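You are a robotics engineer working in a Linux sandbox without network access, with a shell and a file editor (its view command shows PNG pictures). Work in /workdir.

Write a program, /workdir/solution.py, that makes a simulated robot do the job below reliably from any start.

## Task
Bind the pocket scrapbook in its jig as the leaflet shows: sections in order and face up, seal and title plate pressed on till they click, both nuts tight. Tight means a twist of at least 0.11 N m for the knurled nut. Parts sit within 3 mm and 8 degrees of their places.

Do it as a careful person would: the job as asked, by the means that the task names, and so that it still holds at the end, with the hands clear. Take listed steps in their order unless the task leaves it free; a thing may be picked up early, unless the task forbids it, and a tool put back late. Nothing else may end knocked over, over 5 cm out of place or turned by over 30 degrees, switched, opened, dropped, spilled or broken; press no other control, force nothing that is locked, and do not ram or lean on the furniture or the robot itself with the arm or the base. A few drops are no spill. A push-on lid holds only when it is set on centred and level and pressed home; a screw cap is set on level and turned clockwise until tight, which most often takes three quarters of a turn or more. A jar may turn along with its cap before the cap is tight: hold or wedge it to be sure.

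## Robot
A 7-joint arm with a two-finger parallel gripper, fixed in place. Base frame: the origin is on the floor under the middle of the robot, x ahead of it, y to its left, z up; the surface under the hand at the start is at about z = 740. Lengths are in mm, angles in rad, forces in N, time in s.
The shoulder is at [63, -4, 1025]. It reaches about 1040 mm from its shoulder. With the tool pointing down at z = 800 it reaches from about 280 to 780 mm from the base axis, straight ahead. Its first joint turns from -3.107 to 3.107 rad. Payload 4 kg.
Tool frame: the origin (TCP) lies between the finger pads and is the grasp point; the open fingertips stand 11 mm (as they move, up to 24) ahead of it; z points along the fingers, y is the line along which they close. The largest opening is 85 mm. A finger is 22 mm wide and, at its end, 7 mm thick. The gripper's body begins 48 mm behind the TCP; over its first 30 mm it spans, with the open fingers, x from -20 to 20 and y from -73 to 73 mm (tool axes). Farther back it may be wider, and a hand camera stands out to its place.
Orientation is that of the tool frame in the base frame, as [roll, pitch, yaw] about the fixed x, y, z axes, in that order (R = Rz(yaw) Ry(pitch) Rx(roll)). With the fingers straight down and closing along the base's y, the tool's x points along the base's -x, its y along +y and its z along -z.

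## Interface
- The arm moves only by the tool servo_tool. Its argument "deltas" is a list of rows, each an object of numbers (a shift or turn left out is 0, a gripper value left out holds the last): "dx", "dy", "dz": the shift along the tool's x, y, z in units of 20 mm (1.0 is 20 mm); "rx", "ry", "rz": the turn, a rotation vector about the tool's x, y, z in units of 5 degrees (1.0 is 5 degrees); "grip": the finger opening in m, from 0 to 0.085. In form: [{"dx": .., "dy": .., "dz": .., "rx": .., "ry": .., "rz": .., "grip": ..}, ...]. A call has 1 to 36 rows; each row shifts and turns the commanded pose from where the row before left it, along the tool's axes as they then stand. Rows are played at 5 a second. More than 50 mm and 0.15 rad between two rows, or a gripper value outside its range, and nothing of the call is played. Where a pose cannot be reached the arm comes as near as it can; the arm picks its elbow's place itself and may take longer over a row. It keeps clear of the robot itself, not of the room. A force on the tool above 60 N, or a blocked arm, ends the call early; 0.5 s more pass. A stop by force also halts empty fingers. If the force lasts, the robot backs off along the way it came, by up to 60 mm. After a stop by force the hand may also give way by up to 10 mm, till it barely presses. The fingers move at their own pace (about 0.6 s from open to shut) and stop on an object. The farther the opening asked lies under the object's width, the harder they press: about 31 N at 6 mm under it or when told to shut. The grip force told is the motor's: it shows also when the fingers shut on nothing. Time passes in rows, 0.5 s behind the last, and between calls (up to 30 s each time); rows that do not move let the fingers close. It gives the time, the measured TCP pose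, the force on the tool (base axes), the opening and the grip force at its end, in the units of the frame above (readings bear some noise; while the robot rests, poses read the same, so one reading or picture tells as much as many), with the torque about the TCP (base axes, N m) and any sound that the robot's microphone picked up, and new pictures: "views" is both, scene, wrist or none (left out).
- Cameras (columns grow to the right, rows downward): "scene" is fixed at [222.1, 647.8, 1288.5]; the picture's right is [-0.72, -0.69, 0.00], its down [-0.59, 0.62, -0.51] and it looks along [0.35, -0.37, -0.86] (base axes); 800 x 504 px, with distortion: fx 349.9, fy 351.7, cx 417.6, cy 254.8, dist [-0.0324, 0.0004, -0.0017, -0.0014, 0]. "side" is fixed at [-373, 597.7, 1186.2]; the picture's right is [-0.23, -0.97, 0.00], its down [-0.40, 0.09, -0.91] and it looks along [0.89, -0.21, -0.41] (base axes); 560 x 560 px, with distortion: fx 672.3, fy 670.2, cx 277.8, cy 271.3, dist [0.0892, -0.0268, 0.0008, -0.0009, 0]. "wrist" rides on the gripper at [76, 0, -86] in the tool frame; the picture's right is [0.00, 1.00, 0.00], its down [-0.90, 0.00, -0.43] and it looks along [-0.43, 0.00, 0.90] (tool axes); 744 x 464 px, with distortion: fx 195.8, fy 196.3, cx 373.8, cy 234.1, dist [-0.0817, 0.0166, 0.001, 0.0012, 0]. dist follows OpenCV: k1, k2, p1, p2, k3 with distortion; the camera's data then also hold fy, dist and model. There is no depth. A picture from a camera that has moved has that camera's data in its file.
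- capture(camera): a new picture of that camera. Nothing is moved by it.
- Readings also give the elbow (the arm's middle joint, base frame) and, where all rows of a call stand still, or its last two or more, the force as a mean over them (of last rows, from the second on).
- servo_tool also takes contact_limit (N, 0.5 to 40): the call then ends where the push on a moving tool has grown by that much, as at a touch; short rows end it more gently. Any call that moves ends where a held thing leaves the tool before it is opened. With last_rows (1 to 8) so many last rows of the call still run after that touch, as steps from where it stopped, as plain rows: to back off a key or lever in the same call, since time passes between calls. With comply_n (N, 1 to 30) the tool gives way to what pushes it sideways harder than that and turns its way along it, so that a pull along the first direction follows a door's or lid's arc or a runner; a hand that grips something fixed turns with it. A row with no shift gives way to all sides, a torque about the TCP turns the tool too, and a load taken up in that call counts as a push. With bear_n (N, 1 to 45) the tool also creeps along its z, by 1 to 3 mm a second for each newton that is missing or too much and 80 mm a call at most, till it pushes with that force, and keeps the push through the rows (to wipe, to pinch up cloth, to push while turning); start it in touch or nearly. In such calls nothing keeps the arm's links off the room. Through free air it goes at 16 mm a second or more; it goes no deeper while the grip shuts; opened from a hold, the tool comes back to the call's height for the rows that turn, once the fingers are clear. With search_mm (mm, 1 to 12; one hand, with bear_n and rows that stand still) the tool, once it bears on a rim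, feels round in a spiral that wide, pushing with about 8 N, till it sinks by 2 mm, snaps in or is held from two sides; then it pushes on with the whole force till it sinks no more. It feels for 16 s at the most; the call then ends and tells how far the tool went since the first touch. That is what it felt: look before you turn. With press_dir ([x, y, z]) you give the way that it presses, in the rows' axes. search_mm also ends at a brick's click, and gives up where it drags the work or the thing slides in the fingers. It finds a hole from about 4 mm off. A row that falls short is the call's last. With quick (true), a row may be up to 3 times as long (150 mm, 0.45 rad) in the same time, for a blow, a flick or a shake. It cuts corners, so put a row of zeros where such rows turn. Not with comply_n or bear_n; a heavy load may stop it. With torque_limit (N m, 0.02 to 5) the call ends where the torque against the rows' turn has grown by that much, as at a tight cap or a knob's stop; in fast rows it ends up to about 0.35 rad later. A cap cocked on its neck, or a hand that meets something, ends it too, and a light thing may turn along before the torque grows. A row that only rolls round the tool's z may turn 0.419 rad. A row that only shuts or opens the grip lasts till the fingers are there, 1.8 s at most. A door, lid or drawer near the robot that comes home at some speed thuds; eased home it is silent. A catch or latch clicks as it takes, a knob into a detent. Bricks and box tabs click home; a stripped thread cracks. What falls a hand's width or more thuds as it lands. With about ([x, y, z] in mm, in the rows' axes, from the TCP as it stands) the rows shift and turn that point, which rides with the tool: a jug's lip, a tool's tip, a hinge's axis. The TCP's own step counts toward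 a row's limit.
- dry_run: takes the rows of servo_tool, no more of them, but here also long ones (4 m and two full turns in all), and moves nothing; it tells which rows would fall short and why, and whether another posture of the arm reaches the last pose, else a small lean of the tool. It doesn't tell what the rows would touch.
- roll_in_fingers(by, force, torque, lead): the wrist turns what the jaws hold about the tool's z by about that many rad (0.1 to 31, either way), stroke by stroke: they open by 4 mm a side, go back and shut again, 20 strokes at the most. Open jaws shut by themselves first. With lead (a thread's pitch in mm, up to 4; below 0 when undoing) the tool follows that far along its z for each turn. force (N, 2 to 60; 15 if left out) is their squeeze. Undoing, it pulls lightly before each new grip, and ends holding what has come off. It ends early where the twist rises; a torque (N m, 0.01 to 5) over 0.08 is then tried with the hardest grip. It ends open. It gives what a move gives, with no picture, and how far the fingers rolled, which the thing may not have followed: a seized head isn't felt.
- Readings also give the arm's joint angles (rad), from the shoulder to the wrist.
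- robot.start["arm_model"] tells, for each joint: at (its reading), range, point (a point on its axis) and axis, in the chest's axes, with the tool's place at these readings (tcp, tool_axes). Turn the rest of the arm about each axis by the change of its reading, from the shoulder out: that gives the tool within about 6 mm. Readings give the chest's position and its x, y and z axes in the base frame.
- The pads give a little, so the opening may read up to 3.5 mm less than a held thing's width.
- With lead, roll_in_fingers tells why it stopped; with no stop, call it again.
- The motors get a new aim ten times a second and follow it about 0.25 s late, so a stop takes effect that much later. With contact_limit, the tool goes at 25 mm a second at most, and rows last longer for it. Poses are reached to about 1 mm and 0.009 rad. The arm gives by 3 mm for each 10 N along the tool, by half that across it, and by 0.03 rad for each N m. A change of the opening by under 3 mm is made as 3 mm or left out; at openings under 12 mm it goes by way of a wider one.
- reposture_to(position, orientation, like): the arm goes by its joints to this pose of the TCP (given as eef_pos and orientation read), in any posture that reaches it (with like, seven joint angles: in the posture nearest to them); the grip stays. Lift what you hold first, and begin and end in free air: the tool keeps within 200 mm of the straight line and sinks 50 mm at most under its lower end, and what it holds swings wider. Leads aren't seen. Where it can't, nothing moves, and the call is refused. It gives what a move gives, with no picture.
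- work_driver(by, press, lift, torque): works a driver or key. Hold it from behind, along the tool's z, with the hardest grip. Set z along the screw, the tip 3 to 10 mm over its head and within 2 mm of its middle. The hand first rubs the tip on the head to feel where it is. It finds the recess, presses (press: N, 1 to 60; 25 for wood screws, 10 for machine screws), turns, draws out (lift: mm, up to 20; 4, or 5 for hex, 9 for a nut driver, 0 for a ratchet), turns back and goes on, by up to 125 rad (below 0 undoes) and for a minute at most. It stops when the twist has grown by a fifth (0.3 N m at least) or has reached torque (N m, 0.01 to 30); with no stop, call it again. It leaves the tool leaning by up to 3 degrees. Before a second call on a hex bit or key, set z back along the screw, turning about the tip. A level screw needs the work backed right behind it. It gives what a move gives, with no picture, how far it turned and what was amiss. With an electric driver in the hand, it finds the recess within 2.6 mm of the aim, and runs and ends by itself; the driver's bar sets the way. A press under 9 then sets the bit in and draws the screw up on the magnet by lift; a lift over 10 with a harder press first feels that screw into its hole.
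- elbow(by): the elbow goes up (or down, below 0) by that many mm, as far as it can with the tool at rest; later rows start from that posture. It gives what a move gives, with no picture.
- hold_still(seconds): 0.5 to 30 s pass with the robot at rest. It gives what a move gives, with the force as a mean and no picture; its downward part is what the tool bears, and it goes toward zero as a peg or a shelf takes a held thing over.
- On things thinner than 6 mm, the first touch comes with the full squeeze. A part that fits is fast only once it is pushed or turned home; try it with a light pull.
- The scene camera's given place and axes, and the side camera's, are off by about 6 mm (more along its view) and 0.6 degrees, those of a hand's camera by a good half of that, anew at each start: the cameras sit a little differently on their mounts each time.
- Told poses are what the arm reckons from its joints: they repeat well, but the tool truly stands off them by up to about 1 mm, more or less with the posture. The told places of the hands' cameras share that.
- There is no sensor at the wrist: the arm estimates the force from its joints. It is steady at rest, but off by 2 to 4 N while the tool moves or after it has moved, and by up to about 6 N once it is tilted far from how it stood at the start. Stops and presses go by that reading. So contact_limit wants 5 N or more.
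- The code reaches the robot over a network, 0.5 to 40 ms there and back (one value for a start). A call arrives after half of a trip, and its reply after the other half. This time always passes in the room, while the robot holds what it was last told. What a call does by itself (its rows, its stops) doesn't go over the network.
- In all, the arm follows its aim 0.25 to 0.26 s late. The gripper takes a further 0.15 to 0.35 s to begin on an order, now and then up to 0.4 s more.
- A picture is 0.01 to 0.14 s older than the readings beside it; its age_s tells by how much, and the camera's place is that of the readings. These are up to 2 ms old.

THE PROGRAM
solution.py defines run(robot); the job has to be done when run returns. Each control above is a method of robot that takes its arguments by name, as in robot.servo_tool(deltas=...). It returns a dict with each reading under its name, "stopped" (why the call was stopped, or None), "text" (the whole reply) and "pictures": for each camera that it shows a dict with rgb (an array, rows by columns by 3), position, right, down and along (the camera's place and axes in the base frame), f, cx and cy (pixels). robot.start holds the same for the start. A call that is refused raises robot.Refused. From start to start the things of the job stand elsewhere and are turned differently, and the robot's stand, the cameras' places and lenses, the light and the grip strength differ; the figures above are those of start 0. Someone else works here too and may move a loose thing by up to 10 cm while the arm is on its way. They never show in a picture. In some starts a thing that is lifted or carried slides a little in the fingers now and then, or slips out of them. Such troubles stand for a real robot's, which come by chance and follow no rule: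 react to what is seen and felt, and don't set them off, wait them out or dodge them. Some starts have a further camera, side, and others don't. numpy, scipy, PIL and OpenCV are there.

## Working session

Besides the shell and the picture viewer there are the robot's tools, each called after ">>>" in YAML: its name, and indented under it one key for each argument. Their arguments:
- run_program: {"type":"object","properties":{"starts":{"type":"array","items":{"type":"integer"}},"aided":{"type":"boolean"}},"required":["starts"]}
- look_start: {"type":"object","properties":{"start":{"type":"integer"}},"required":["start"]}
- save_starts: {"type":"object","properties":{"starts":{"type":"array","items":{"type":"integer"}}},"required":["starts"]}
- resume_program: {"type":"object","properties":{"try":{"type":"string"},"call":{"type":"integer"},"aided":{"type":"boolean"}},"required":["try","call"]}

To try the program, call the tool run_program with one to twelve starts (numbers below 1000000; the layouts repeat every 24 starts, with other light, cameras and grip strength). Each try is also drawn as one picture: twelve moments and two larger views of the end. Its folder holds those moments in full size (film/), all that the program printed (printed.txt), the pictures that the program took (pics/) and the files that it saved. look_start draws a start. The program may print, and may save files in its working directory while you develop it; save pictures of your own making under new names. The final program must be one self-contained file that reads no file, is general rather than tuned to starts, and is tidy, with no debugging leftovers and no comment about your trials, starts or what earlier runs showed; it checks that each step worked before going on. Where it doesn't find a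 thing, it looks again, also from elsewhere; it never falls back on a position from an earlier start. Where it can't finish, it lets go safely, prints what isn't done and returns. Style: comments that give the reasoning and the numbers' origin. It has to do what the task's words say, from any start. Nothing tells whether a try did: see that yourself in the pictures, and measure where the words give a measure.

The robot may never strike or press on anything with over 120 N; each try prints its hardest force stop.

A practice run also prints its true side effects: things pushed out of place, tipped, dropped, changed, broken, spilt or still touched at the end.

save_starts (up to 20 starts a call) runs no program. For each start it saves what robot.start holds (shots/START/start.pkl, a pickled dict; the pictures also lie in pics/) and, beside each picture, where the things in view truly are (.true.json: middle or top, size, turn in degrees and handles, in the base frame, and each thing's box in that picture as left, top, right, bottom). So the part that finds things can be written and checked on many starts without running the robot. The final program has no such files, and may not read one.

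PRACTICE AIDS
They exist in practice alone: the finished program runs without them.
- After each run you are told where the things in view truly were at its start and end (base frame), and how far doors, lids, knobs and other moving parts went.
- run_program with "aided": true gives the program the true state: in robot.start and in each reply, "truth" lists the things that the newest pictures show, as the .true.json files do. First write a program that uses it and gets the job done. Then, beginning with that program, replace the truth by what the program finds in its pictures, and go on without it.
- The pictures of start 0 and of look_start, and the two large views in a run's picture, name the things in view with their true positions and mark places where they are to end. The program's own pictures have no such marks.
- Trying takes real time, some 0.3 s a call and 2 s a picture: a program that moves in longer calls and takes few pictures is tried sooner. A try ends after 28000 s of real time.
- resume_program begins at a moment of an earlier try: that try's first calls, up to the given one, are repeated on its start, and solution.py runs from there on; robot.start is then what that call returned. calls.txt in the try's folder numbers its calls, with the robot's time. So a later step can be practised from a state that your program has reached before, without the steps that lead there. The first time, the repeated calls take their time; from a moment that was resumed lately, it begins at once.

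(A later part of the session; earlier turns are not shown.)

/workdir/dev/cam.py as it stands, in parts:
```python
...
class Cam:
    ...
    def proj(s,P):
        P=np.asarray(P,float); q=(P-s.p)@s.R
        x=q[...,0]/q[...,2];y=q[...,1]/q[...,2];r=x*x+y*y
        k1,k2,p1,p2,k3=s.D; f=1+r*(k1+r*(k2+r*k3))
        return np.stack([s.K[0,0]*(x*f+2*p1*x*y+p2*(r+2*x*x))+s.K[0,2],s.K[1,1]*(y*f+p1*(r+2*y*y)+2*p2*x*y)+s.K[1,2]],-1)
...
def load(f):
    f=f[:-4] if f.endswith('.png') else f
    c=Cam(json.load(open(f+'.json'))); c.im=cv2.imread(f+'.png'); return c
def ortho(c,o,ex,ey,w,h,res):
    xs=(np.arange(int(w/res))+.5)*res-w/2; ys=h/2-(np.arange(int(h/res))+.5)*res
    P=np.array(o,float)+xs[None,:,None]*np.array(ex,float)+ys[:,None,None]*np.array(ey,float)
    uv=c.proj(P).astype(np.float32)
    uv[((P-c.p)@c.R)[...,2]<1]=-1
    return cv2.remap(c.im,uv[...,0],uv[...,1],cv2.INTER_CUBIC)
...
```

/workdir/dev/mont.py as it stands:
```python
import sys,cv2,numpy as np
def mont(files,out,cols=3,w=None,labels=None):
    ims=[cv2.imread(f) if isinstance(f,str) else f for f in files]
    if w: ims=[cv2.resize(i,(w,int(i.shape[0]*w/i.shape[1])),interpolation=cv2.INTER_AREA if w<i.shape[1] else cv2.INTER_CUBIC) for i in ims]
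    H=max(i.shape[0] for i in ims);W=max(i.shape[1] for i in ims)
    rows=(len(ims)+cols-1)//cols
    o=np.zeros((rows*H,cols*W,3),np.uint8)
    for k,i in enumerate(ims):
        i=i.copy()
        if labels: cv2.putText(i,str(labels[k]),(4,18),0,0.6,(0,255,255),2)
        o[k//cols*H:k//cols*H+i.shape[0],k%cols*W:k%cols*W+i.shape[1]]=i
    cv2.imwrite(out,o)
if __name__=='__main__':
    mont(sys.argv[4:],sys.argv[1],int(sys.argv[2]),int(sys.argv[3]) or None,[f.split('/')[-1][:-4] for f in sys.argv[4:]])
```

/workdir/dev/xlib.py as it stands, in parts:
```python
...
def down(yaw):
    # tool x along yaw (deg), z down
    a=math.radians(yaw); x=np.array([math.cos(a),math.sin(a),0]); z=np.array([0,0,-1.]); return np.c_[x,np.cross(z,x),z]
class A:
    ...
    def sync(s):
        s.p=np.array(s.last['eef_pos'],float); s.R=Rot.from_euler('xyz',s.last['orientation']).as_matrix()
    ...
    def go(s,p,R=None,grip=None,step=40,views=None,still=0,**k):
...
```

View /workdir/view/a.png

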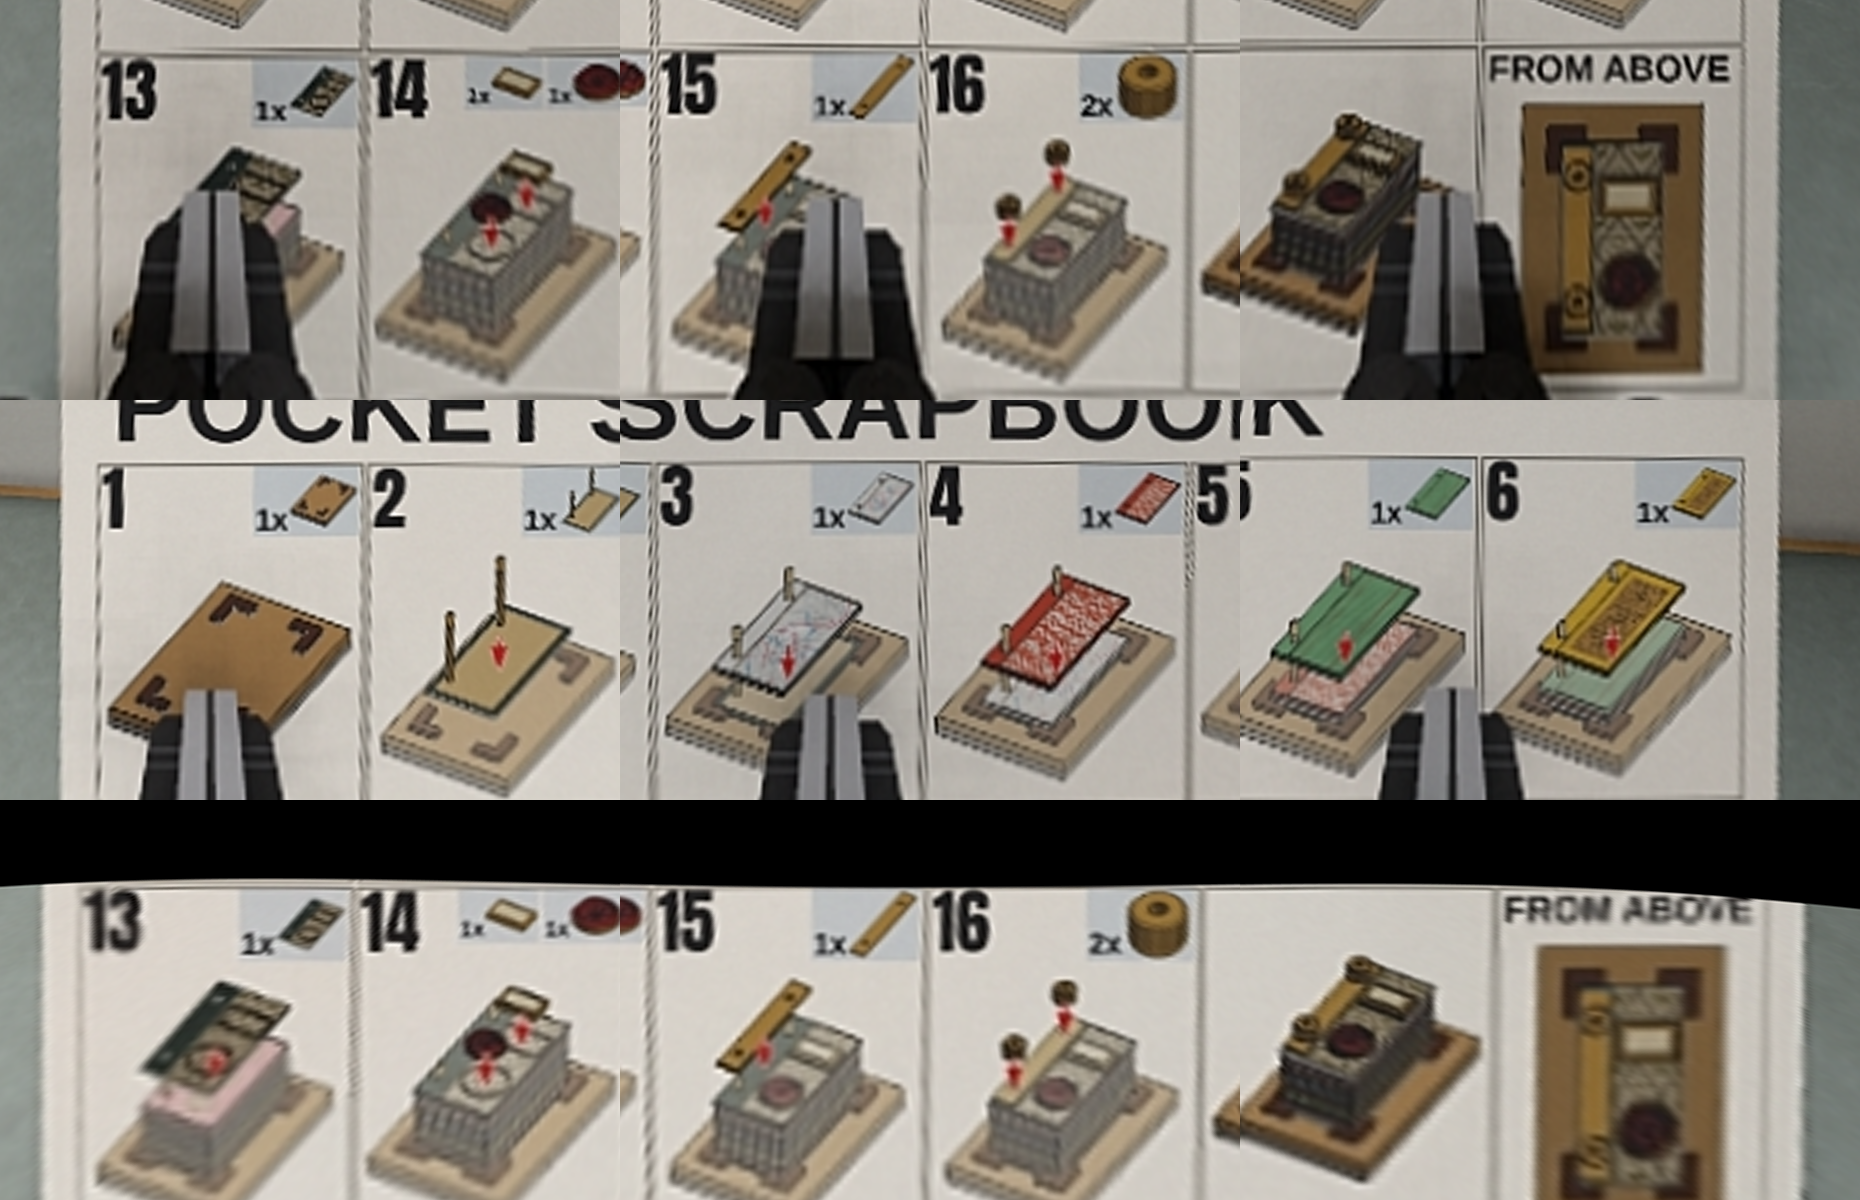

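```bash
cd /workdir; cat dev/xlib.py > solution.py; cat >> solution.py <<'E'
def tilted(yaw,t):
    return down(yaw)@Rot.from_euler('y',t,degrees=True).as_matrix()
def run(robot):
    a=A(robot)
    a.go([400,400,900],down(180),grip=0)
    def look(P,yaw,t,d,el=10):
        R=tilted(yaw,t); el=math.radians(25.5-el)
        ray=R@np.array([-math.sin(el),0,math.cos(el)]); c=np.array(P)-ray*d
        p=c-R@np.array([76,0,-86.])
        print('cam',c.round(),'tip',(p+R[:,2]*24).round())
        a.go(p+[0,0,50],R); r=a.go(p,R,views='wrist',still=2,contact_limit=8); a.go(p+[0,0,50],R)
    look([380,349,755],180,0,135,15)
    look([443,355,755],180,0,135,15)
    look([537,335,755],180,0,135,15)
    look([425,470,757],180,0,135,15)
    look([409,598,755],180,0,135,15)
    look([269,339,755],180,0,190,15)
    look([380,349,755],270,-40,90,30)
    look([443,355,755],270,-40,90,30)
    look([537,335,755],270,-40,95,30)
    look([425,470,757],270,-40,100,30)
    look([409,598,755],270,-40,90,30)
    look([492,594,748],270,-40,90,30)
    look([250,300,800],270,-50,90,20)
    look([276,479,755],270,-40,100,30)
E
python3 - <<'E'
import numpy as np,math
exec(open('/workdir/solution.py').read())
for t,d,el in ((-40,90,30),(-50,90,20)):
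    R=tilted(270,t); el=math.radians(25.5-el); ray=R@np.array([-math.sin(el),0,math.cos(el)]); c=-ray*d; p=c-R@np.array([76,0,-86.]);print(c,p+R[:,2]*24)
E
```

```text
[-9.60060622e-15 -5.22632660e+01  7.32703967e+01] [1.40827185e-14 7.66627487e+01 3.78573662e+01]
[-1.36250572e-14 -7.41713570e+01  5.09765613e+01] [1.08280925e-14 5.89453901e+01 3.84893019e+01]
```

>>> run_program:
  starts: [0]

```text
start 0: the program ran to its end; ended at 76 s after 43 calls; force stops 0; side effects: none; picture: runs/005_start0/film.png
truly, at the start (base frame, mm): binding jig middle [425.0, 470.0, 751.0], turned 0.0 degrees; back cover middle [269.0, 339.0, 783.0], turned -3.0 degrees; road map section middle [617.0, 479.0, 753.0], turned 1.0 degrees; marbled section middle [93.0, 348.0, 753.0], turned -2.0 degrees; ledger section middle [625.0, 340.0, 753.0], turned 5.0 degrees; bus ticket section middle [276.0, 479.0, 753.0], turned -4.0 degrees; postage section middle [705.0, 484.0, 753.0], turned 1.0 degrees; music section middle [181.0, 344.0, 753.0], turned -2.0 degrees; blue patterned section middle [529.0, 474.0, 753.0], turned 5.0 degrees; moth section middle [100.0, 488.0, 753.0], turned -4.0 degrees; dictionary section middle [713.0, 345.0, 753.0], turned 1.0 degrees; shell section middle [188.0, 484.0, 753.0], turned -2.0 degrees; front cover middle [537.0, 335.0, 753.0], turned 3.0 degrees; brass spine strip middle [409.0, 598.0, 752.0], turned 82.0 degrees; bee seal medallion middle [380.0, 349.0, 754.0], turned 5.0 degrees; title plate middle [443.0, 355.0, 753.0], turned 5.0 degrees
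truly, at the end (base frame, mm): binding jig middle [425.0, 470.0, 751.0], turned 0.0 degrees; back cover middle [269.0, 339.0, 783.0], turned -3.0 degrees; road map section middle [617.0, 479.0, 753.0], turned 1.0 degrees; marbled section middle [93.0, 348.0, 753.0], turned -2.0 degrees; ledger section middle [625.0, 340.0, 753.0], turned 5.0 degrees; bus ticket section middle [276.0, 479.0, 753.0], turned -4.0 degrees; postage section middle [705.0, 484.0, 753.0], turned 1.0 degrees; music section middle [181.0, 344.0, 753.0], turned -2.0 degrees; blue patterned section middle [529.0, 474.0, 753.0], turned 5.0 degrees; moth section middle [100.0, 488.0, 753.0], turned -4.0 degrees; dictionary section middle [713.0, 345.0, 753.0], turned 1.0 degrees; shell section middle [188.0, 484.0, 753.0], turned -2.0 degrees; front cover middle [537.0, 335.0, 753.0], turned 3.0 degrees; brass spine strip middle [409.0, 598.0, 752.0], turned 82.0 degrees; bee seal medallion middle [380.0, 349.0, 754.0], turned 5.0 degrees; title plate middle [443.0, 355.0, 753.0], turned 5.0 degrees
2.2] rerr [0.03 0.29 0.14] F [0.4, 1.6, 0.0] op 0.0 24.6 stop None t 48.6
cam [537. 280. 832.] tip [537. 409. 797.]
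go [537.  393.3 865.3] -> [449.7, 414.3, 861.1] rerr [-0.2   0.12  0.14] F [0.7, 0.9, -0.1] op 0.0 24.9 stop None t 50.0
go [537.  393.3 815.3] -> [449.8, 414.3, 861.2] rerr [-0.12  0.12  0.1 ] F [0.8, 0.9, -0.1] op 0.0 24.6 stop None t 50.7
go [537.  393.3 865.3] -> [451.3, 414.3, 861.3] rerr [0.17 0.12 0.45] F [0.9, 0.9, -0.1] op 0.0 24.9 stop None t 51.5
cam [425. 412. 838.] tip [425. 541. 803.]
go [425.  525.4 871.4] -> [424.9, 525.0, 871.4] rerr [-0.03 -0.11  0.01] F [-1.3, 0.0, -0.2] op 0.0 25.5 stop None t 53.4
go [425.  525.4 821.4] -> [424.7, 525.7, 820.8] rerr [-0.08 -0.22  0.01] F [0.2, 0.4, -0.4] op 0.0 25.4 stop None t 57.1
go [425.  525.4 871.4] -> [424.7, 525.4, 871.9] rerr [ 0.24  0.29 -0.17] F [-0.6, 0.2, -1.1] op 0.0 24.7 stop None t 58.0
cam [409. 546. 828.] tip [409. 675. 793.]
go [409.  659.2 861.2] -> [410.2, 659.4, 861.2] rerr [-0.32  0.18  0.14] F [1.2, 0.0, -0.2] op 0.0 25.2 stop None t 59.4
go [409.  659.2 811.2] -> [408.5, 658.8, 811.8] rerr [ 0.02 -0.28 -0.08] F [0.6, -0.3, 0.2] op 0.0 25.7 stop None t 62.3
go [409.  659.2 861.2] -> [408.1, 659.8, 860.3] rerr [ 0.25  0.41 -0.08] F [0.6, 1.0, -0.1] op 0.0 25.0 stop None t 63.3
cam [492. 542. 821.] tip [492. 671. 786.]
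go [492.  655.2 854.2] -> [434.0, 657.9, 858.2] rerr [ 0.03 -0.11  0.14] F [-0.9, 1.1, 0.5] op 0.0 25.0 stop None t 64.2
go [492.  655.2 804.2] -> [435.4, 657.6, 856.8] rerr [0.32 0.01 0.49] F [-0.9, 0.7, 0.3] op 0.0 24.6 stop None t 64.9
go [492.  655.2 854.2] -> [436.8, 657.6, 856.9] rerr [ 0.34 -0.11  0.45] F [-0.8, 0.6, 0.5] op 0.0 24.8 stop None t 65.7
cam [250. 226. 851.] tip [250. 359. 838.]
go [250.  340.6 903.9] -> [252.8, 344.8, 902.8] rerr [ 0.14  0.21 -0.25] F [0.3, 0.4, -0.6] op 0.0 24.6 stop None t 68.2
go [250.  340.6 853.9] -> [254.5, 345.4, 891.1] rerr [-0.48  0.27  0.01] F [-0.3, 0.8, 0.3] op 0.0 25.4 stop None t 69.6
go [250.  340.6 903.9] -> [251.6, 342.0, 904.9] rerr [-0.37  0.27  0.01] F [0.4, 1.2, -0.4] op 0.0 25.1 stop None t 70.5
cam [276. 421. 836.] tip [276. 550. 801.]
go [276.  534.4 869.4] -> [275.0, 534.2, 868.5] rerr [ 0.36  0.06 -0.3 ] F [0.3, 0.0, 0.4] op 0.0 24.8 stop None t 72.0
go [276.  534.4 819.4] -> [276.0, 533.9, 820.1] rerr [-0.09  0.01  0.14] F [-0.4, -0.2, -0.4] op 0.0 25.2 stop None t 75.0
go [276.  534.4 869.4] -> [275.8, 534.2, 869.6] rerr [ 0.14 -0.11  0.14] F [0.3, 0.1, 0.9] op 0.0 24.9 stop None t 75.9
```

```bash
cd /workdir; ls runs/005_start0/pics/*wrist.png | tr '\n' ' '; python3 -c "
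import sys;sys.path.insert(0,'dev')
from cam import *
from mont import mont
import glob
F=sorted(glob.glob('runs/005_start0/pics/*wrist.png'))[1:]
P=[[380,349,755],[443,355,755],[537,335,755],[425,470,757],[409,598,755],[269,339,755],[380,349,755],[443,355,755],[537,335,755],[425,470,757],[409,598,755],[492,594,748],[250,300,800],[276,479,755]]
im=[]
for k,w,h in ((0,150,100),(2,240,160),(3,240,160),(4,180,120),(5,330,220),(6,150,100),(7,150,100),(9,300,200),(10,240,160)):
    c=load(F[k]);u,v=c.proj(P[k]).astype(int);v=max(v,h//2)
    im.append(cv2.resize(c.im[v-h//2:v+h//2,u-w//2:u+w//2],(600,400),interpolation=cv2.INTER_CUBIC))
mont(im,'view/a.png',3)
"
```

```text
runs/005_start0/pics/000_wrist.png runs/005_start0/pics/003_wrist.png runs/005_start0/pics/007_wrist.png runs/005_start0/pics/011_wrist.png runs/005_start0/pics/015_wrist.png runs/005_start0/pics/019_wrist.png runs/005_start0/pics/023_wrist.png runs/005_start0/pics/027_wrist.png runs/005_start0/pics/031_wrist.png runs/005_start0/pics/035_wrist.png runs/005_start0/pics/039_wrist.png runs/005_start0/pics/043_wrist.png runs/005_start0/pics/046_wrist.png runs/005_start0/pics/050_wrist.png runs/005_start0/pics/054_wrist.png 
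```

View /workdir/view/a.png

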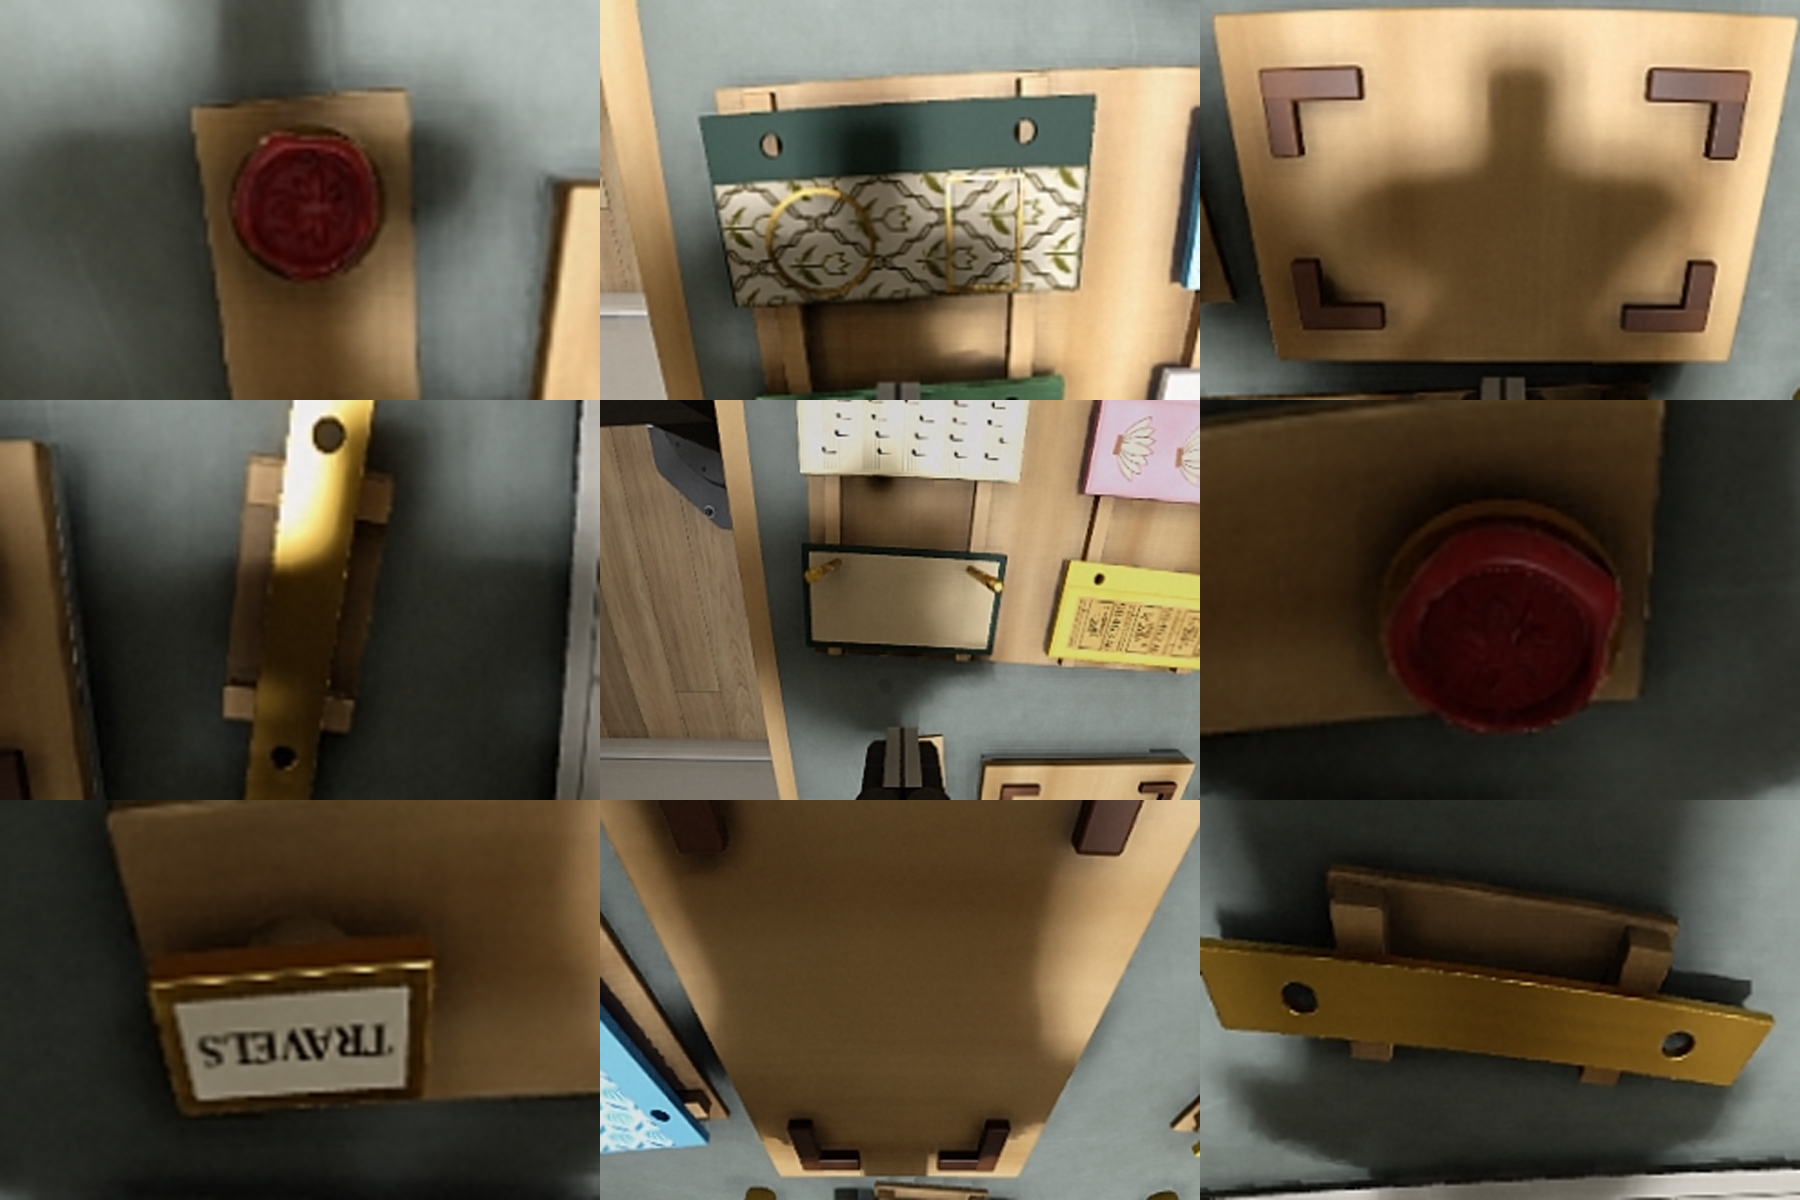

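```bash
cd /workdir; python3 -c "
import sys;sys.path.insert(0,'dev')
from cam import *
from mont import mont
import glob,math
F=sorted(glob.glob('runs/005_start0/pics/*wrist.png'))[1:]
def ov(k,P,yaw,w=150,h=100,res=.25):
    a=math.radians(yaw+90);ex=[math.cos(a),math.sin(a),0];ey=[-ex[1],ex[0],0]
    im=ortho(load(F[k]),P,ex,ey,w,h,res)
    for x in range(-70,80,10): cv2.line(im,(int((x+w/2)/res),0),(int((x+w/2)/res),8 if x else 20),(255,255,0),1)
    for y in range(-50,60,10): cv2.line(im,(0,int((y+h/2)/res)),(8 if y else 20,int((y+h/2)/res)),(255,255,0),1)
    return im
im=[ov(2,[537,335,755.5],3),ov(3,[425,470,763],0),ov(4,[409,598,754],82),ov(5,[269,339,755.5],-3)]
c=load(F[12]);im.append(cv2.resize(c.im[60:260,220:520],(600,400),interpolation=cv2.INTER_CUBIC))
c=load(F[11]);u,v=c.proj([492,594,748]).astype(int);im.append(cv2.resize(c.im[v-40:v+40,u-60:u+60],(600,400),interpolation=cv2.INTER_CUBIC))
mont(im,'view/a.png',3)
"
```

```text
(no output)
```

View /workdir/view/a.png

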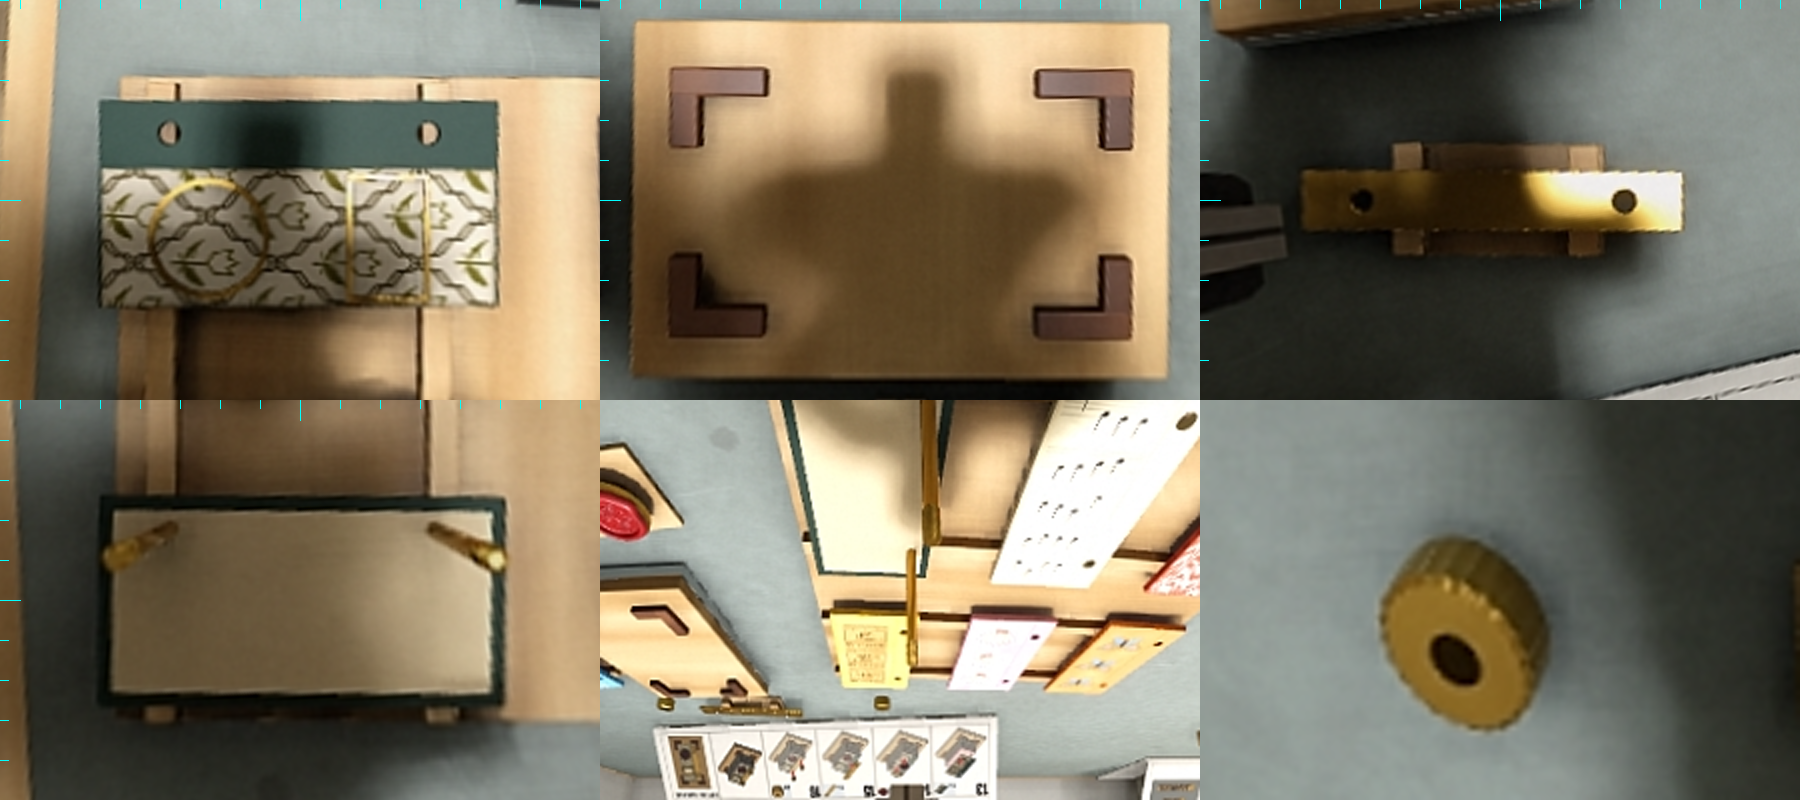

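```bash
cd /workdir; cat dev/xlib.py > solution.py; cat >> solution.py <<'E'
def run(robot):
    a=A(robot)
    a.go([330,590,850],down(180))
    def st(tag,rows,**k):
        p0,R0=a.p.copy(),a.R.copy()
        a.last=L=robot.servo_tool(deltas=rows,**k); a.sync()
        print(tag,'d',np.round(R0.T@(a.p-p0),1),'r',np.round(np.degrees(Rot.from_matrix(R0.T@a.R).as_rotvec()),2),'F',L['force'],L['time_s'],L['stopped'])
    for i in range(3): st('zero',[{'dx':0}])
    st('zero4',[{'dx':0}]*4)
    for d in (0.1,0.2,0.3,0.3,0.3,0.5,0.5,-0.5,-0.3,-0.3,1,-1,2,-2,5,-5):
        st(f'dx{d}',[{'dx':d/20},{'dx':0}])
    for d in (0.3,0.3,-0.3,1,-1):
        st(f'dy{d}',[{'dy':d/20},{'dx':0}])
    for d in (0.3,0.3,-0.3,1,-1):
        st(f'rz{d}',[{'rz':d/5},{'dx':0}])
    for d in (5,5,-10):
        st(f'dz{d}',[{'dz':d/20},{'dx':0}])
    for i in range(4): st('dz2 slow',[{'dz':.05}]*2,contact_limit=6)
    for g in (85,66,54,40,28,16,0):
        a.go([330,590,775],down(180),grip=g,still=4,views='wrist')
        L=a.go([330,590,745],down(180),step=1,contact_limit=5)
        st('rest',[{'dx':0}]*3)
        print('   G',g,a.p)
        a.go([330,590,775],down(180))
    print(L['text'])
    print(robot.dry_run(deltas=[{'rz':30},{'rz':30}])['text'])
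E
```

```text
(no output)
```

>>> run_program:
  starts: [0]
  aided: true

```text
start 0: the program ran to its end; ended at 93 s after 67 calls; force stops 0; side effects: none; picture: runs/006_start0/film.png
truly, at the start (base frame, mm): binding jig middle [425.0, 470.0, 751.0], turned 0.0 degrees; back cover middle [269.0, 339.0, 783.0], turned -3.0 degrees; road map section middle [617.0, 479.0, 753.0], turned 1.0 degrees; marbled section middle [93.0, 348.0, 753.0], turned -2.0 degrees; ledger section middle [625.0, 340.0, 753.0], turned 5.0 degrees; bus ticket section middle [276.0, 479.0, 753.0], turned -4.0 degrees; postage section middle [705.0, 484.0, 753.0], turned 1.0 degrees; music section middle [181.0, 344.0, 753.0], turned -2.0 degrees; blue patterned section middle [529.0, 474.0, 753.0], turned 5.0 degrees; moth section middle [100.0, 488.0, 753.0], turned -4.0 degrees; dictionary section middle [713.0, 345.0, 753.0], turned 1.0 degrees; shell section middle [188.0, 484.0, 753.0], turned -2.0 degrees; front cover middle [537.0, 335.0, 753.0], turned 3.0 degrees; brass spine strip middle [409.0, 598.0, 752.0], turned 82.0 degrees; bee seal medallion middle [380.0, 349.0, 754.0], turned 5.0 degrees; title plate middle [443.0, 355.0, 753.0], turned 5.0 degrees
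truly, at the end (base frame, mm): binding jig middle [425.0, 470.0, 751.0], turned 0.0 degrees; back cover middle [269.0, 339.0, 783.0], turned -3.0 degrees; road map section middle [617.0, 479.0, 753.0], turned 1.0 degrees; marbled section middle [93.0, 348.0, 753.0], turned -2.0 degrees; ledger section middle [625.0, 340.0, 753.0], turned 5.0 degrees; bus ticket section middle [276.0, 479.0, 753.0], turned -4.0 degrees; postage section middle [705.0, 484.0, 753.0], turned 1.0 degrees; music section middle [181.0, 344.0, 753.0], turned -2.0 degrees; blue patterned section middle [529.0, 474.0, 753.0], turned 5.0 degrees; moth section middle [100.0, 488.0, 753.0], turned -4.0 degrees; dictionary section middle [713.0, 345.0, 753.0], turned 1.0 degrees; shell section middle [188.0, 484.0, 753.0], turned -2.0 degrees; front cover middle [537.0, 335.0, 753.0], turned 3.0 degrees; brass spine strip middle [409.0, 598.0, 752.0], turned 82.0 degrees; bee seal medallion middle [380.0, 349.0, 754.0], turned 5.0 degrees; title plate middle [443.0, 355.0, 753.0], turned 5.0 degrees
one
   G 40 [329.8 590.3 762.8]
go [330 590 775] -> [330.1, 589.1, 774.1] rerr [ 0.21 -0.23 -0.03] F [0.3, -0.7, 0.1] op 40.0 0.0 stop None t 71.6
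go [330 590 775] -> [330.2, 590.3, 775.5] rerr [-0.09  0.17  0.03] F [0.6, -1.4, 0.2] op 28.0 0.1 stop None t 73.2
go [330 590 745] -> [330.2, 590.9, 763.9] rerr [-0.09  0.17  0.03] F [0.0, -1.6, 1.3] op 28.3 0.4 stop stopped in row 16: the force on the tool changed by as much as was asked; the commanded pose now lies on the row's line, as far along as the tool got t 77.0
rest d [-0.1  0.1 -0. ] r [0. 0. 0.] F [0.0, -1.6, 0.8] 78.1 None
   G 28 [330.3 591.  763.9]
go [330 590 775] -> [329.8, 589.4, 774.2] rerr [ 0.26 -0.17  0.03] F [0.1, -1.1, 0.5] op 28.0 0.0 stop None t 78.9
go [330 590 775] -> [329.9, 590.2, 775.7] rerr [-0.09  0.17 -0.03] F [-0.5, -1.4, 0.4] op 16.0 0.0 stop None t 80.4
go [330 590 745] -> [330.1, 590.1, 764.4] rerr [-0.09  0.17 -0.03] F [-0.5, -1.3, 0.9] op 16.0 0.2 stop stopped in row 16: the force on the tool changed by as much as was asked; the commanded pose now lies on the row's line, as far along as the tool got t 84.2
rest d [-0.1  0.2  0. ] r [0. 0. 0.] F [-0.4, -1.0, 0.3] 85.4 None
   G 16 [330.2 590.3 764.4]
go [330 590 775] -> [329.8, 590.0, 774.9] rerr [ 0.03 -0.52  0.03] F [-0.1, -0.5, -0.4] op 16.0 0.1 stop None t 86.1
go [330 590 775] -> [329.9, 590.0, 774.9] rerr [ 0.03  0.17 -0.03] F [0.0, -0.8, -0.3] op 0.0 23.8 stop None t 87.7
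go [330 590 745] -> [329.8, 590.0, 763.9] rerr [ 0.03  0.17 -0.03] F [-0.4, -0.6, 1.1] op 0.0 24.0 stop stopped in row 15: the force on the tool changed by as much as was asked; the commanded pose now lies on the row's line, as far along as the tool got t 91.3
rest d [-0.1  0.2 -0. ] r [0. 0. 0.] F [-0.4, -0.3, 0.6] 92.4 None
   G 0 [329.9 590.2 763.9]
go [330 590 775] -> [330.0, 589.4, 774.5] rerr [ 0.03  0.17 -0.03] F [-0.2, -0.7, -0.5] op 0.0 23.5 stop None t 93.2
time_s: 91.3
eef_pos: [329.8, 590.0, 763.9]
orientation: [-3.141, -0.003, -3.141]
force: [-0.4, -0.6, 1.1]
ft_torque: [0.02, 0.05, 0.06]
opening: 0.0
grip_force: 24.0
joint angles: [1.066, 1.094, -0.18, 0.972, 0.178, 1.089, 1.908]
elbow: [245.1, 324.1, 1219.1]
joints allow a turn about the tool's z of: [5.585, -1.396]
chest position: [-0.2, 0.2, 1024.8]
chest axes: [[1.0, 0.0, 0.0], [0.0, 1.0, 0.0], [0.0, 0.0, 1.0]]
stopped in row 15: the force on the tool changed by as much as was asked; the commanded pose now lies on the row's line, as far along as the tool got
every row is in reach
```

```bash
cd /workdir; head -36 runs/006_start0/printed.txt | cut -c1-150; grep '  G ' runs/006_start0/printed.txt
```

```text
go [330 590 850] -> [329.8, 589.7, 850.2] rerr [0.21 0.   0.09] F [-0.1, -0.1, 0.4] op 85.1 0.1 stop None t 2.4
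zero d [-0.  -0.1 -0.1] r [-0.18  0.11 -0.  ] F [-0.3, 0.1, 0.1] 3.1 None
zero d [ 0.  -0.1 -0.1] r [-0.   -0.11  0.  ] F [-0.3, 0.0, 0.1] 3.9 None
zero d [0.  0.  0.1] r [ 0.    0.11 -0.  ] F [-0.3, 0.1, 0.1] 4.6 None
zero4 d [0. 0. 0.] r [0. 0. 0.] F [-0.4, 0.0, 0.1] 6.0 None
dx0.1 d [0. 0. 0.] r [0. 0. 0.] F [-0.4, 0.0, 0.1] 6.9 None
dx0.2 d [0. 0. 0.] r [0. 0. 0.] F [-0.4, 0.0, 0.1] 7.9 None
dx0.3 d [0. 0. 0.] r [0. 0. 0.] F [-0.3, 0.0, 0.0] 8.8 None
dx0.3 d [0.7 0.6 0. ] r [0. 0. 0.] F [-0.3, 0.0, 0.0] 9.8 None
dx0.3 d [ 0.5 -0.3 -0.1] r [-0.   -0.11  0.  ] F [-0.4, 0.0, 0.1] 10.7 None
dx0.5 d [-0.  -0.1  0.1] r [ 0.    0.11 -0.  ] F [-0.3, 0.0, 0.1] 11.7 None
dx0.5 d [0. 0. 0.] r [0. 0. 0.] F [-0.4, 0.0, 0.1] 12.6 None
dx-0.5 d [0. 0. 0.] r [0. 0. 0.] F [-0.4, 0.0, 0.1] 13.6 None
dx-0.3 d [0. 0. 0.] r [0. 0. 0.] F [-0.3, 0.0, 0.0] 14.5 None
dx-0.3 d [0. 0. 0.] r [0. 0. 0.] F [-0.4, 0.0, 0.0] 15.4 None
dx1 d [0. 0. 0.] r [0. 0. 0.] F [-0.4, 0.0, 0.1] 16.4 None
dx-1 d [0. 0. 0.] r [0. 0. 0.] F [-0.4, 0.0, 0.0] 17.4 None
dx2 d [ 1.7 -0.1  0.1] r [-0.   -0.11  0.  ] F [0.0, 0.3, 0.3] 18.3 None
dx-2 d [-2.   0.  -0.5] r [ 0.    0.11 -0.  ] F [-0.5, 0.1, 0.0] 19.2 None
dx5 d [ 4.6 -0.   0.3] r [-0.   -0.11  0.  ] F [0.1, 0.0, -0.2] 20.2 None
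dx-5 d [-4.2  0.   0.2] r [ 0.    0.11 -0.  ] F [-0.1, 0.0, 0.3] 21.1 None
dy0.3 d [ 0.   0.1 -0.2] r [-0.   -0.11  0.  ] F [-0.1, -0.1, 0.2] 22.1 None
dy0.3 d [-0.6  0.5  0.1] r [ 0.    0.11 -0.  ] F [0.3, 0.1, 0.0] 23.0 None
dy-0.3 d [-0.1  0.1 -0.2] r [0. 0. 0.] F [0.3, 0.0, -0.1] 24.0 None
dy1 d [ 0.6  0.6 -0.1] r [0. 0. 0.] F [0.3, -0.4, -0.3] 24.9 None
dy-1 d [-0.9 -0.7  0.1] r [0. 0. 0.] F [0.4, -0.7, -0.3] 25.9 None
rz0.3 d [ 0.1 -0.   0.1] r [0. 0. 0.] F [0.4, -0.7, -0.3] 26.8 None
rz0.3 d [0. 0. 0.] r [-0.05 -0.    0.52] F [0.2, -0.5, -0.5] 27.8 None
rz-0.3 d [0. 0. 0.] r [0. 0. 0.] F [0.1, -0.5, -0.4] 28.7 None
rz1 d [0. 0. 0.] r [-0.   -0.    0.52] F [0.4, -0.3, -0.4] 29.7 None
rz-1 d [ 0.1  0.1 -0.1] r [ 0.    0.   -0.92] F [0.4, -0.3, -0.4] 30.6 None
dz5 d [ 0.8 -0.4  4.6] r [-0.   -0.11 -0.  ] F [1.4, -0.3, 0.4] 31.6 None
dz5 d [-0.1  0.4  5.3] r [0.   0.11 0.  ] F [0.7, -1.0, 0.5] 32.5 None
dz-10 d [ 0.3 -0.8 -9.6] r [-0.   -0.11 -0.  ] F [-0.6, -1.4, 0.5] 33.5 None
dz2 slow d [-0.6  0.9  2.3] r [0.   0.11 0.  ] F [-0.9, -1.9, 0.7] 34.4 None
dz2 slow d [ 0.1 -0.1  1.1] r [-0.   -0.11 -0.  ] F [-0.9, -1.4, 0.7] 35.4 None
   G 85 [329.8 589.8 751. ]
   G 66 [330.2 591.  757.4]
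   G 54 [329.7 591.  760.6]
   G 40 [329.8 590.3 762.8]
   G 28 [330.3 591.  763.9]
   G 16 [330.2 590.3 764.4]
   G 0 [329.9 590.2 763.9]
```

```bash
cd /workdir; cat > dev/truth.py <<'E'
import json,glob,numpy as np
def truth(s):
    T={}
    for f in glob.glob(f'/workdir/shots/{s}/pics/*.true.json'):
        for t in json.load(open(f))['things']: T[t['name'].replace(' section','')]=t
    return T
E
python3 -c "
import sys;sys.path.insert(0,'dev')
from truth import *
import pickle
m=pickle.load(open('shots/0/start.pkl','rb'))['arm_model'];P=np.array(m['point']);print(np.linalg.norm(P[3]-P[1]),np.linalg.norm(P[5]-P[3]),np.linalg.norm(P[5]-m['tcp']))
def need(t,off,roll,L=728):
    a=np.radians(t['yaw']);ex=np.array([np.cos(a),np.sin(a),0]);ey=np.array([-ex[1],ex[0],0]);c=np.array(t['centre'],float);c[2]=750
    S=np.array([60,0,1025.]);r=c-S
    sy=np.sign(r@ey);sx=np.sign(r@ex)
    for p in range(0,70,2):
        pr,rr=np.radians(p),np.radians(roll)
        z=np.cos(rr)*(np.sin(pr)*ey*sy+np.cos(pr)*np.array([0,0,-1]))+np.sin(rr)*ex*sx
        w=c-ey*sy*off-z*330
        if np.linalg.norm(w-S)<L: return p
    return 99
for s in range(24):
    T=truth(s);o=[]
    for n,t in T.items():
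        r=np.array(t['centre'][:2])-[60,0];d=np.hypot(*r)
        if d>715: o.append(f\"{n[:4]} r{d:.0f} a{(np.degrees(np.arctan2(r[1],r[0]))-t['yaw'])%360:.0f} [{need(t,0,0)} {need(t,20,0)} {need(t,20,6)} {need(t,20,12)}]\")
    print(s,'; '.join(o),' min',min(round(np.hypot(t['centre'][0]-60,t['centre'][1])) for t in T.values()))
"
```

```text
420.7567705931777 314.3699413111883 309.5002100160838
0 road r735 a40 [4 0 0 0]; post r806 a36 [28 24 14 4]; dict r739 a27 [6 2 0 0]  min 350
1 road r763 a42 [10 8 0 0]; post r832 a38 [36 32 22 12]; dict r759 a30 [14 10 0 0]  min 394
2 road r786 a30 [26 22 8 0]; ledg r732 a16 [6 2 0 0]; post r866 a27 [99 99 99 36]; dict r817 a18 [99 99 99 14]  min 354
3 post r733 a67 [2 0 0 0]  min 419
4 road r782 a43 [16 12 6 0]; post r851 a39 [46 40 28 18]; blue r718 a44 [0 0 0 0]; dict r775 a31 [20 16 4 0]  min 340
5 road r737 a46 [4 0 0 0]; post r802 a42 [22 18 10 4]; dict r720 a33 [0 0 0 0]; bras r732 a330 [2 0 0 0]  min 372
6 road r748 a47 [6 2 0 0]; post r811 a43 [24 22 14 6]; dict r729 a35 [2 0 0 0]  min 370
7 road r751 a43 [8 4 0 0]; post r820 a39 [32 28 16 8]; dict r746 a30 [8 4 0 0]; bras r728 a330 [2 0 0 0]  min 394
8 road r760 a44 [10 6 0 0]; post r828 a40 [34 30 20 12]; dict r751 a31 [10 6 0 0]  min 406
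9 road r726 a64 [0 0 0 0]; post r771 a58 [10 6 2 0]; bras r744 a357 [99 99 0 0]  min 477
10 post r758 a51 [8 4 0 0]; bras r718 a328 [0 0 0 0]  min 409
11 road r777 a32 [20 16 4 0]; ledg r715 a19 [0 0 0 0]; post r853 a29 [99 99 48 24]; dict r798 a20 [99 99 22 2]; bras r723 a333 [0 0 0 0]  min 320
12 post r747 a54 [6 2 0 0]  min 333
13 road r760 a37 [12 8 0 0]; post r835 a34 [52 44 26 14]; dict r771 a25 [24 20 4 0]  min 350
14 post r728 a60 [2 0 0 0]  min 422
15 road r735 a60 [2 0 0 0]; post r785 a54 [14 10 6 2]  min 417
16 post r723 a41 [0 0 0 0]  min 375
17 road r732 a47 [2 0 0 0]; post r797 a42 [20 18 10 2]; dict r715 a34 [0 0 0 0]  min 404
18 bus  r735 a109 [2 0 0 0]; post r739 a62 [4 0 0 0]; moth r807 a121 [18 14 10 6]; shel r767 a113 [8 6 2 0]; bras r760 a16 [99 99 0 0]  min 509
19 road r748 a49 [6 2 0 0]; post r810 a44 [24 20 12 6]; dict r723 a36 [0 0 0 0]; bras r770 a330 [18 14 2 0]  min 388
20 post r787 a28 [28 24 8 0]; dict r736 a19 [6 4 0 0]; bras r718 a356 [0 0 0 0]  min 357
21 road r761 a40 [10 8 0 0]; post r833 a36 [42 38 24 14]; dict r765 a27 [18 14 0 0]; bras r730 a357 [99 99 0 0]  min 348
22 road r718 a41 [0 0 0 0]; post r789 a37 [20 18 8 0]; dict r718 a28 [0 0 0 0]  min 361
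23 moth r760 a134 [10 6 0 0]; bras r731 a25 [2 0 0 0]  min 420
```

```bash
cd /workdir; cat dev/xlib.py > solution.py; cat >> solution.py <<'E'
def run(robot):
    a=A(robot)
    a.go([425,470,880],down(48))
    p0,R0=a.p.copy(),a.R.copy()
    def seq(key,steps,extra=1):
        c=0;out=[]
        for d in steps:
            a.last=robot.servo_tool(deltas=[{key:d/(5 if key[0]=='r' else 20)}]+[{'dx':0}]*extra); a.sync(); c+=d
            v=np.r_[R0.T@(a.p-p0),np.degrees(Rot.from_matrix(R0.T@a.R).as_rotvec())]
            i=['dx','dy','dz','rx','ry','rz'].index(key)
            out.append(f"{c:.1f}:{v[i]:.2f}" if key[0]=='r' else f"{c:.1f}:({v[0]:.1f},{v[1]:.1f},{v[2]:.1f})")
        print(key,' '.join(out))
    seq('rz',[.1]*14+[-.1]*14)
    seq('rz',[1,-1,1,-1,2,-2,2,-2,5,-5,5,-5,.7,-.7])
    seq('dy',[.2]*14+[-.2]*14)
    seq('dy',[3,-3,3,-3,-3,3,-3,3,10,-10,10,-10,1.5,-1.5])
    seq('dx',[.2]*14+[-.2]*14)
    seq('dx',[3,-3,3,-3,-3,3,-3,3,10,-10,10,-10,1.5,-1.5])
    seq('dz',[1]*10+[-10])
E
```

```text
(no output)
```

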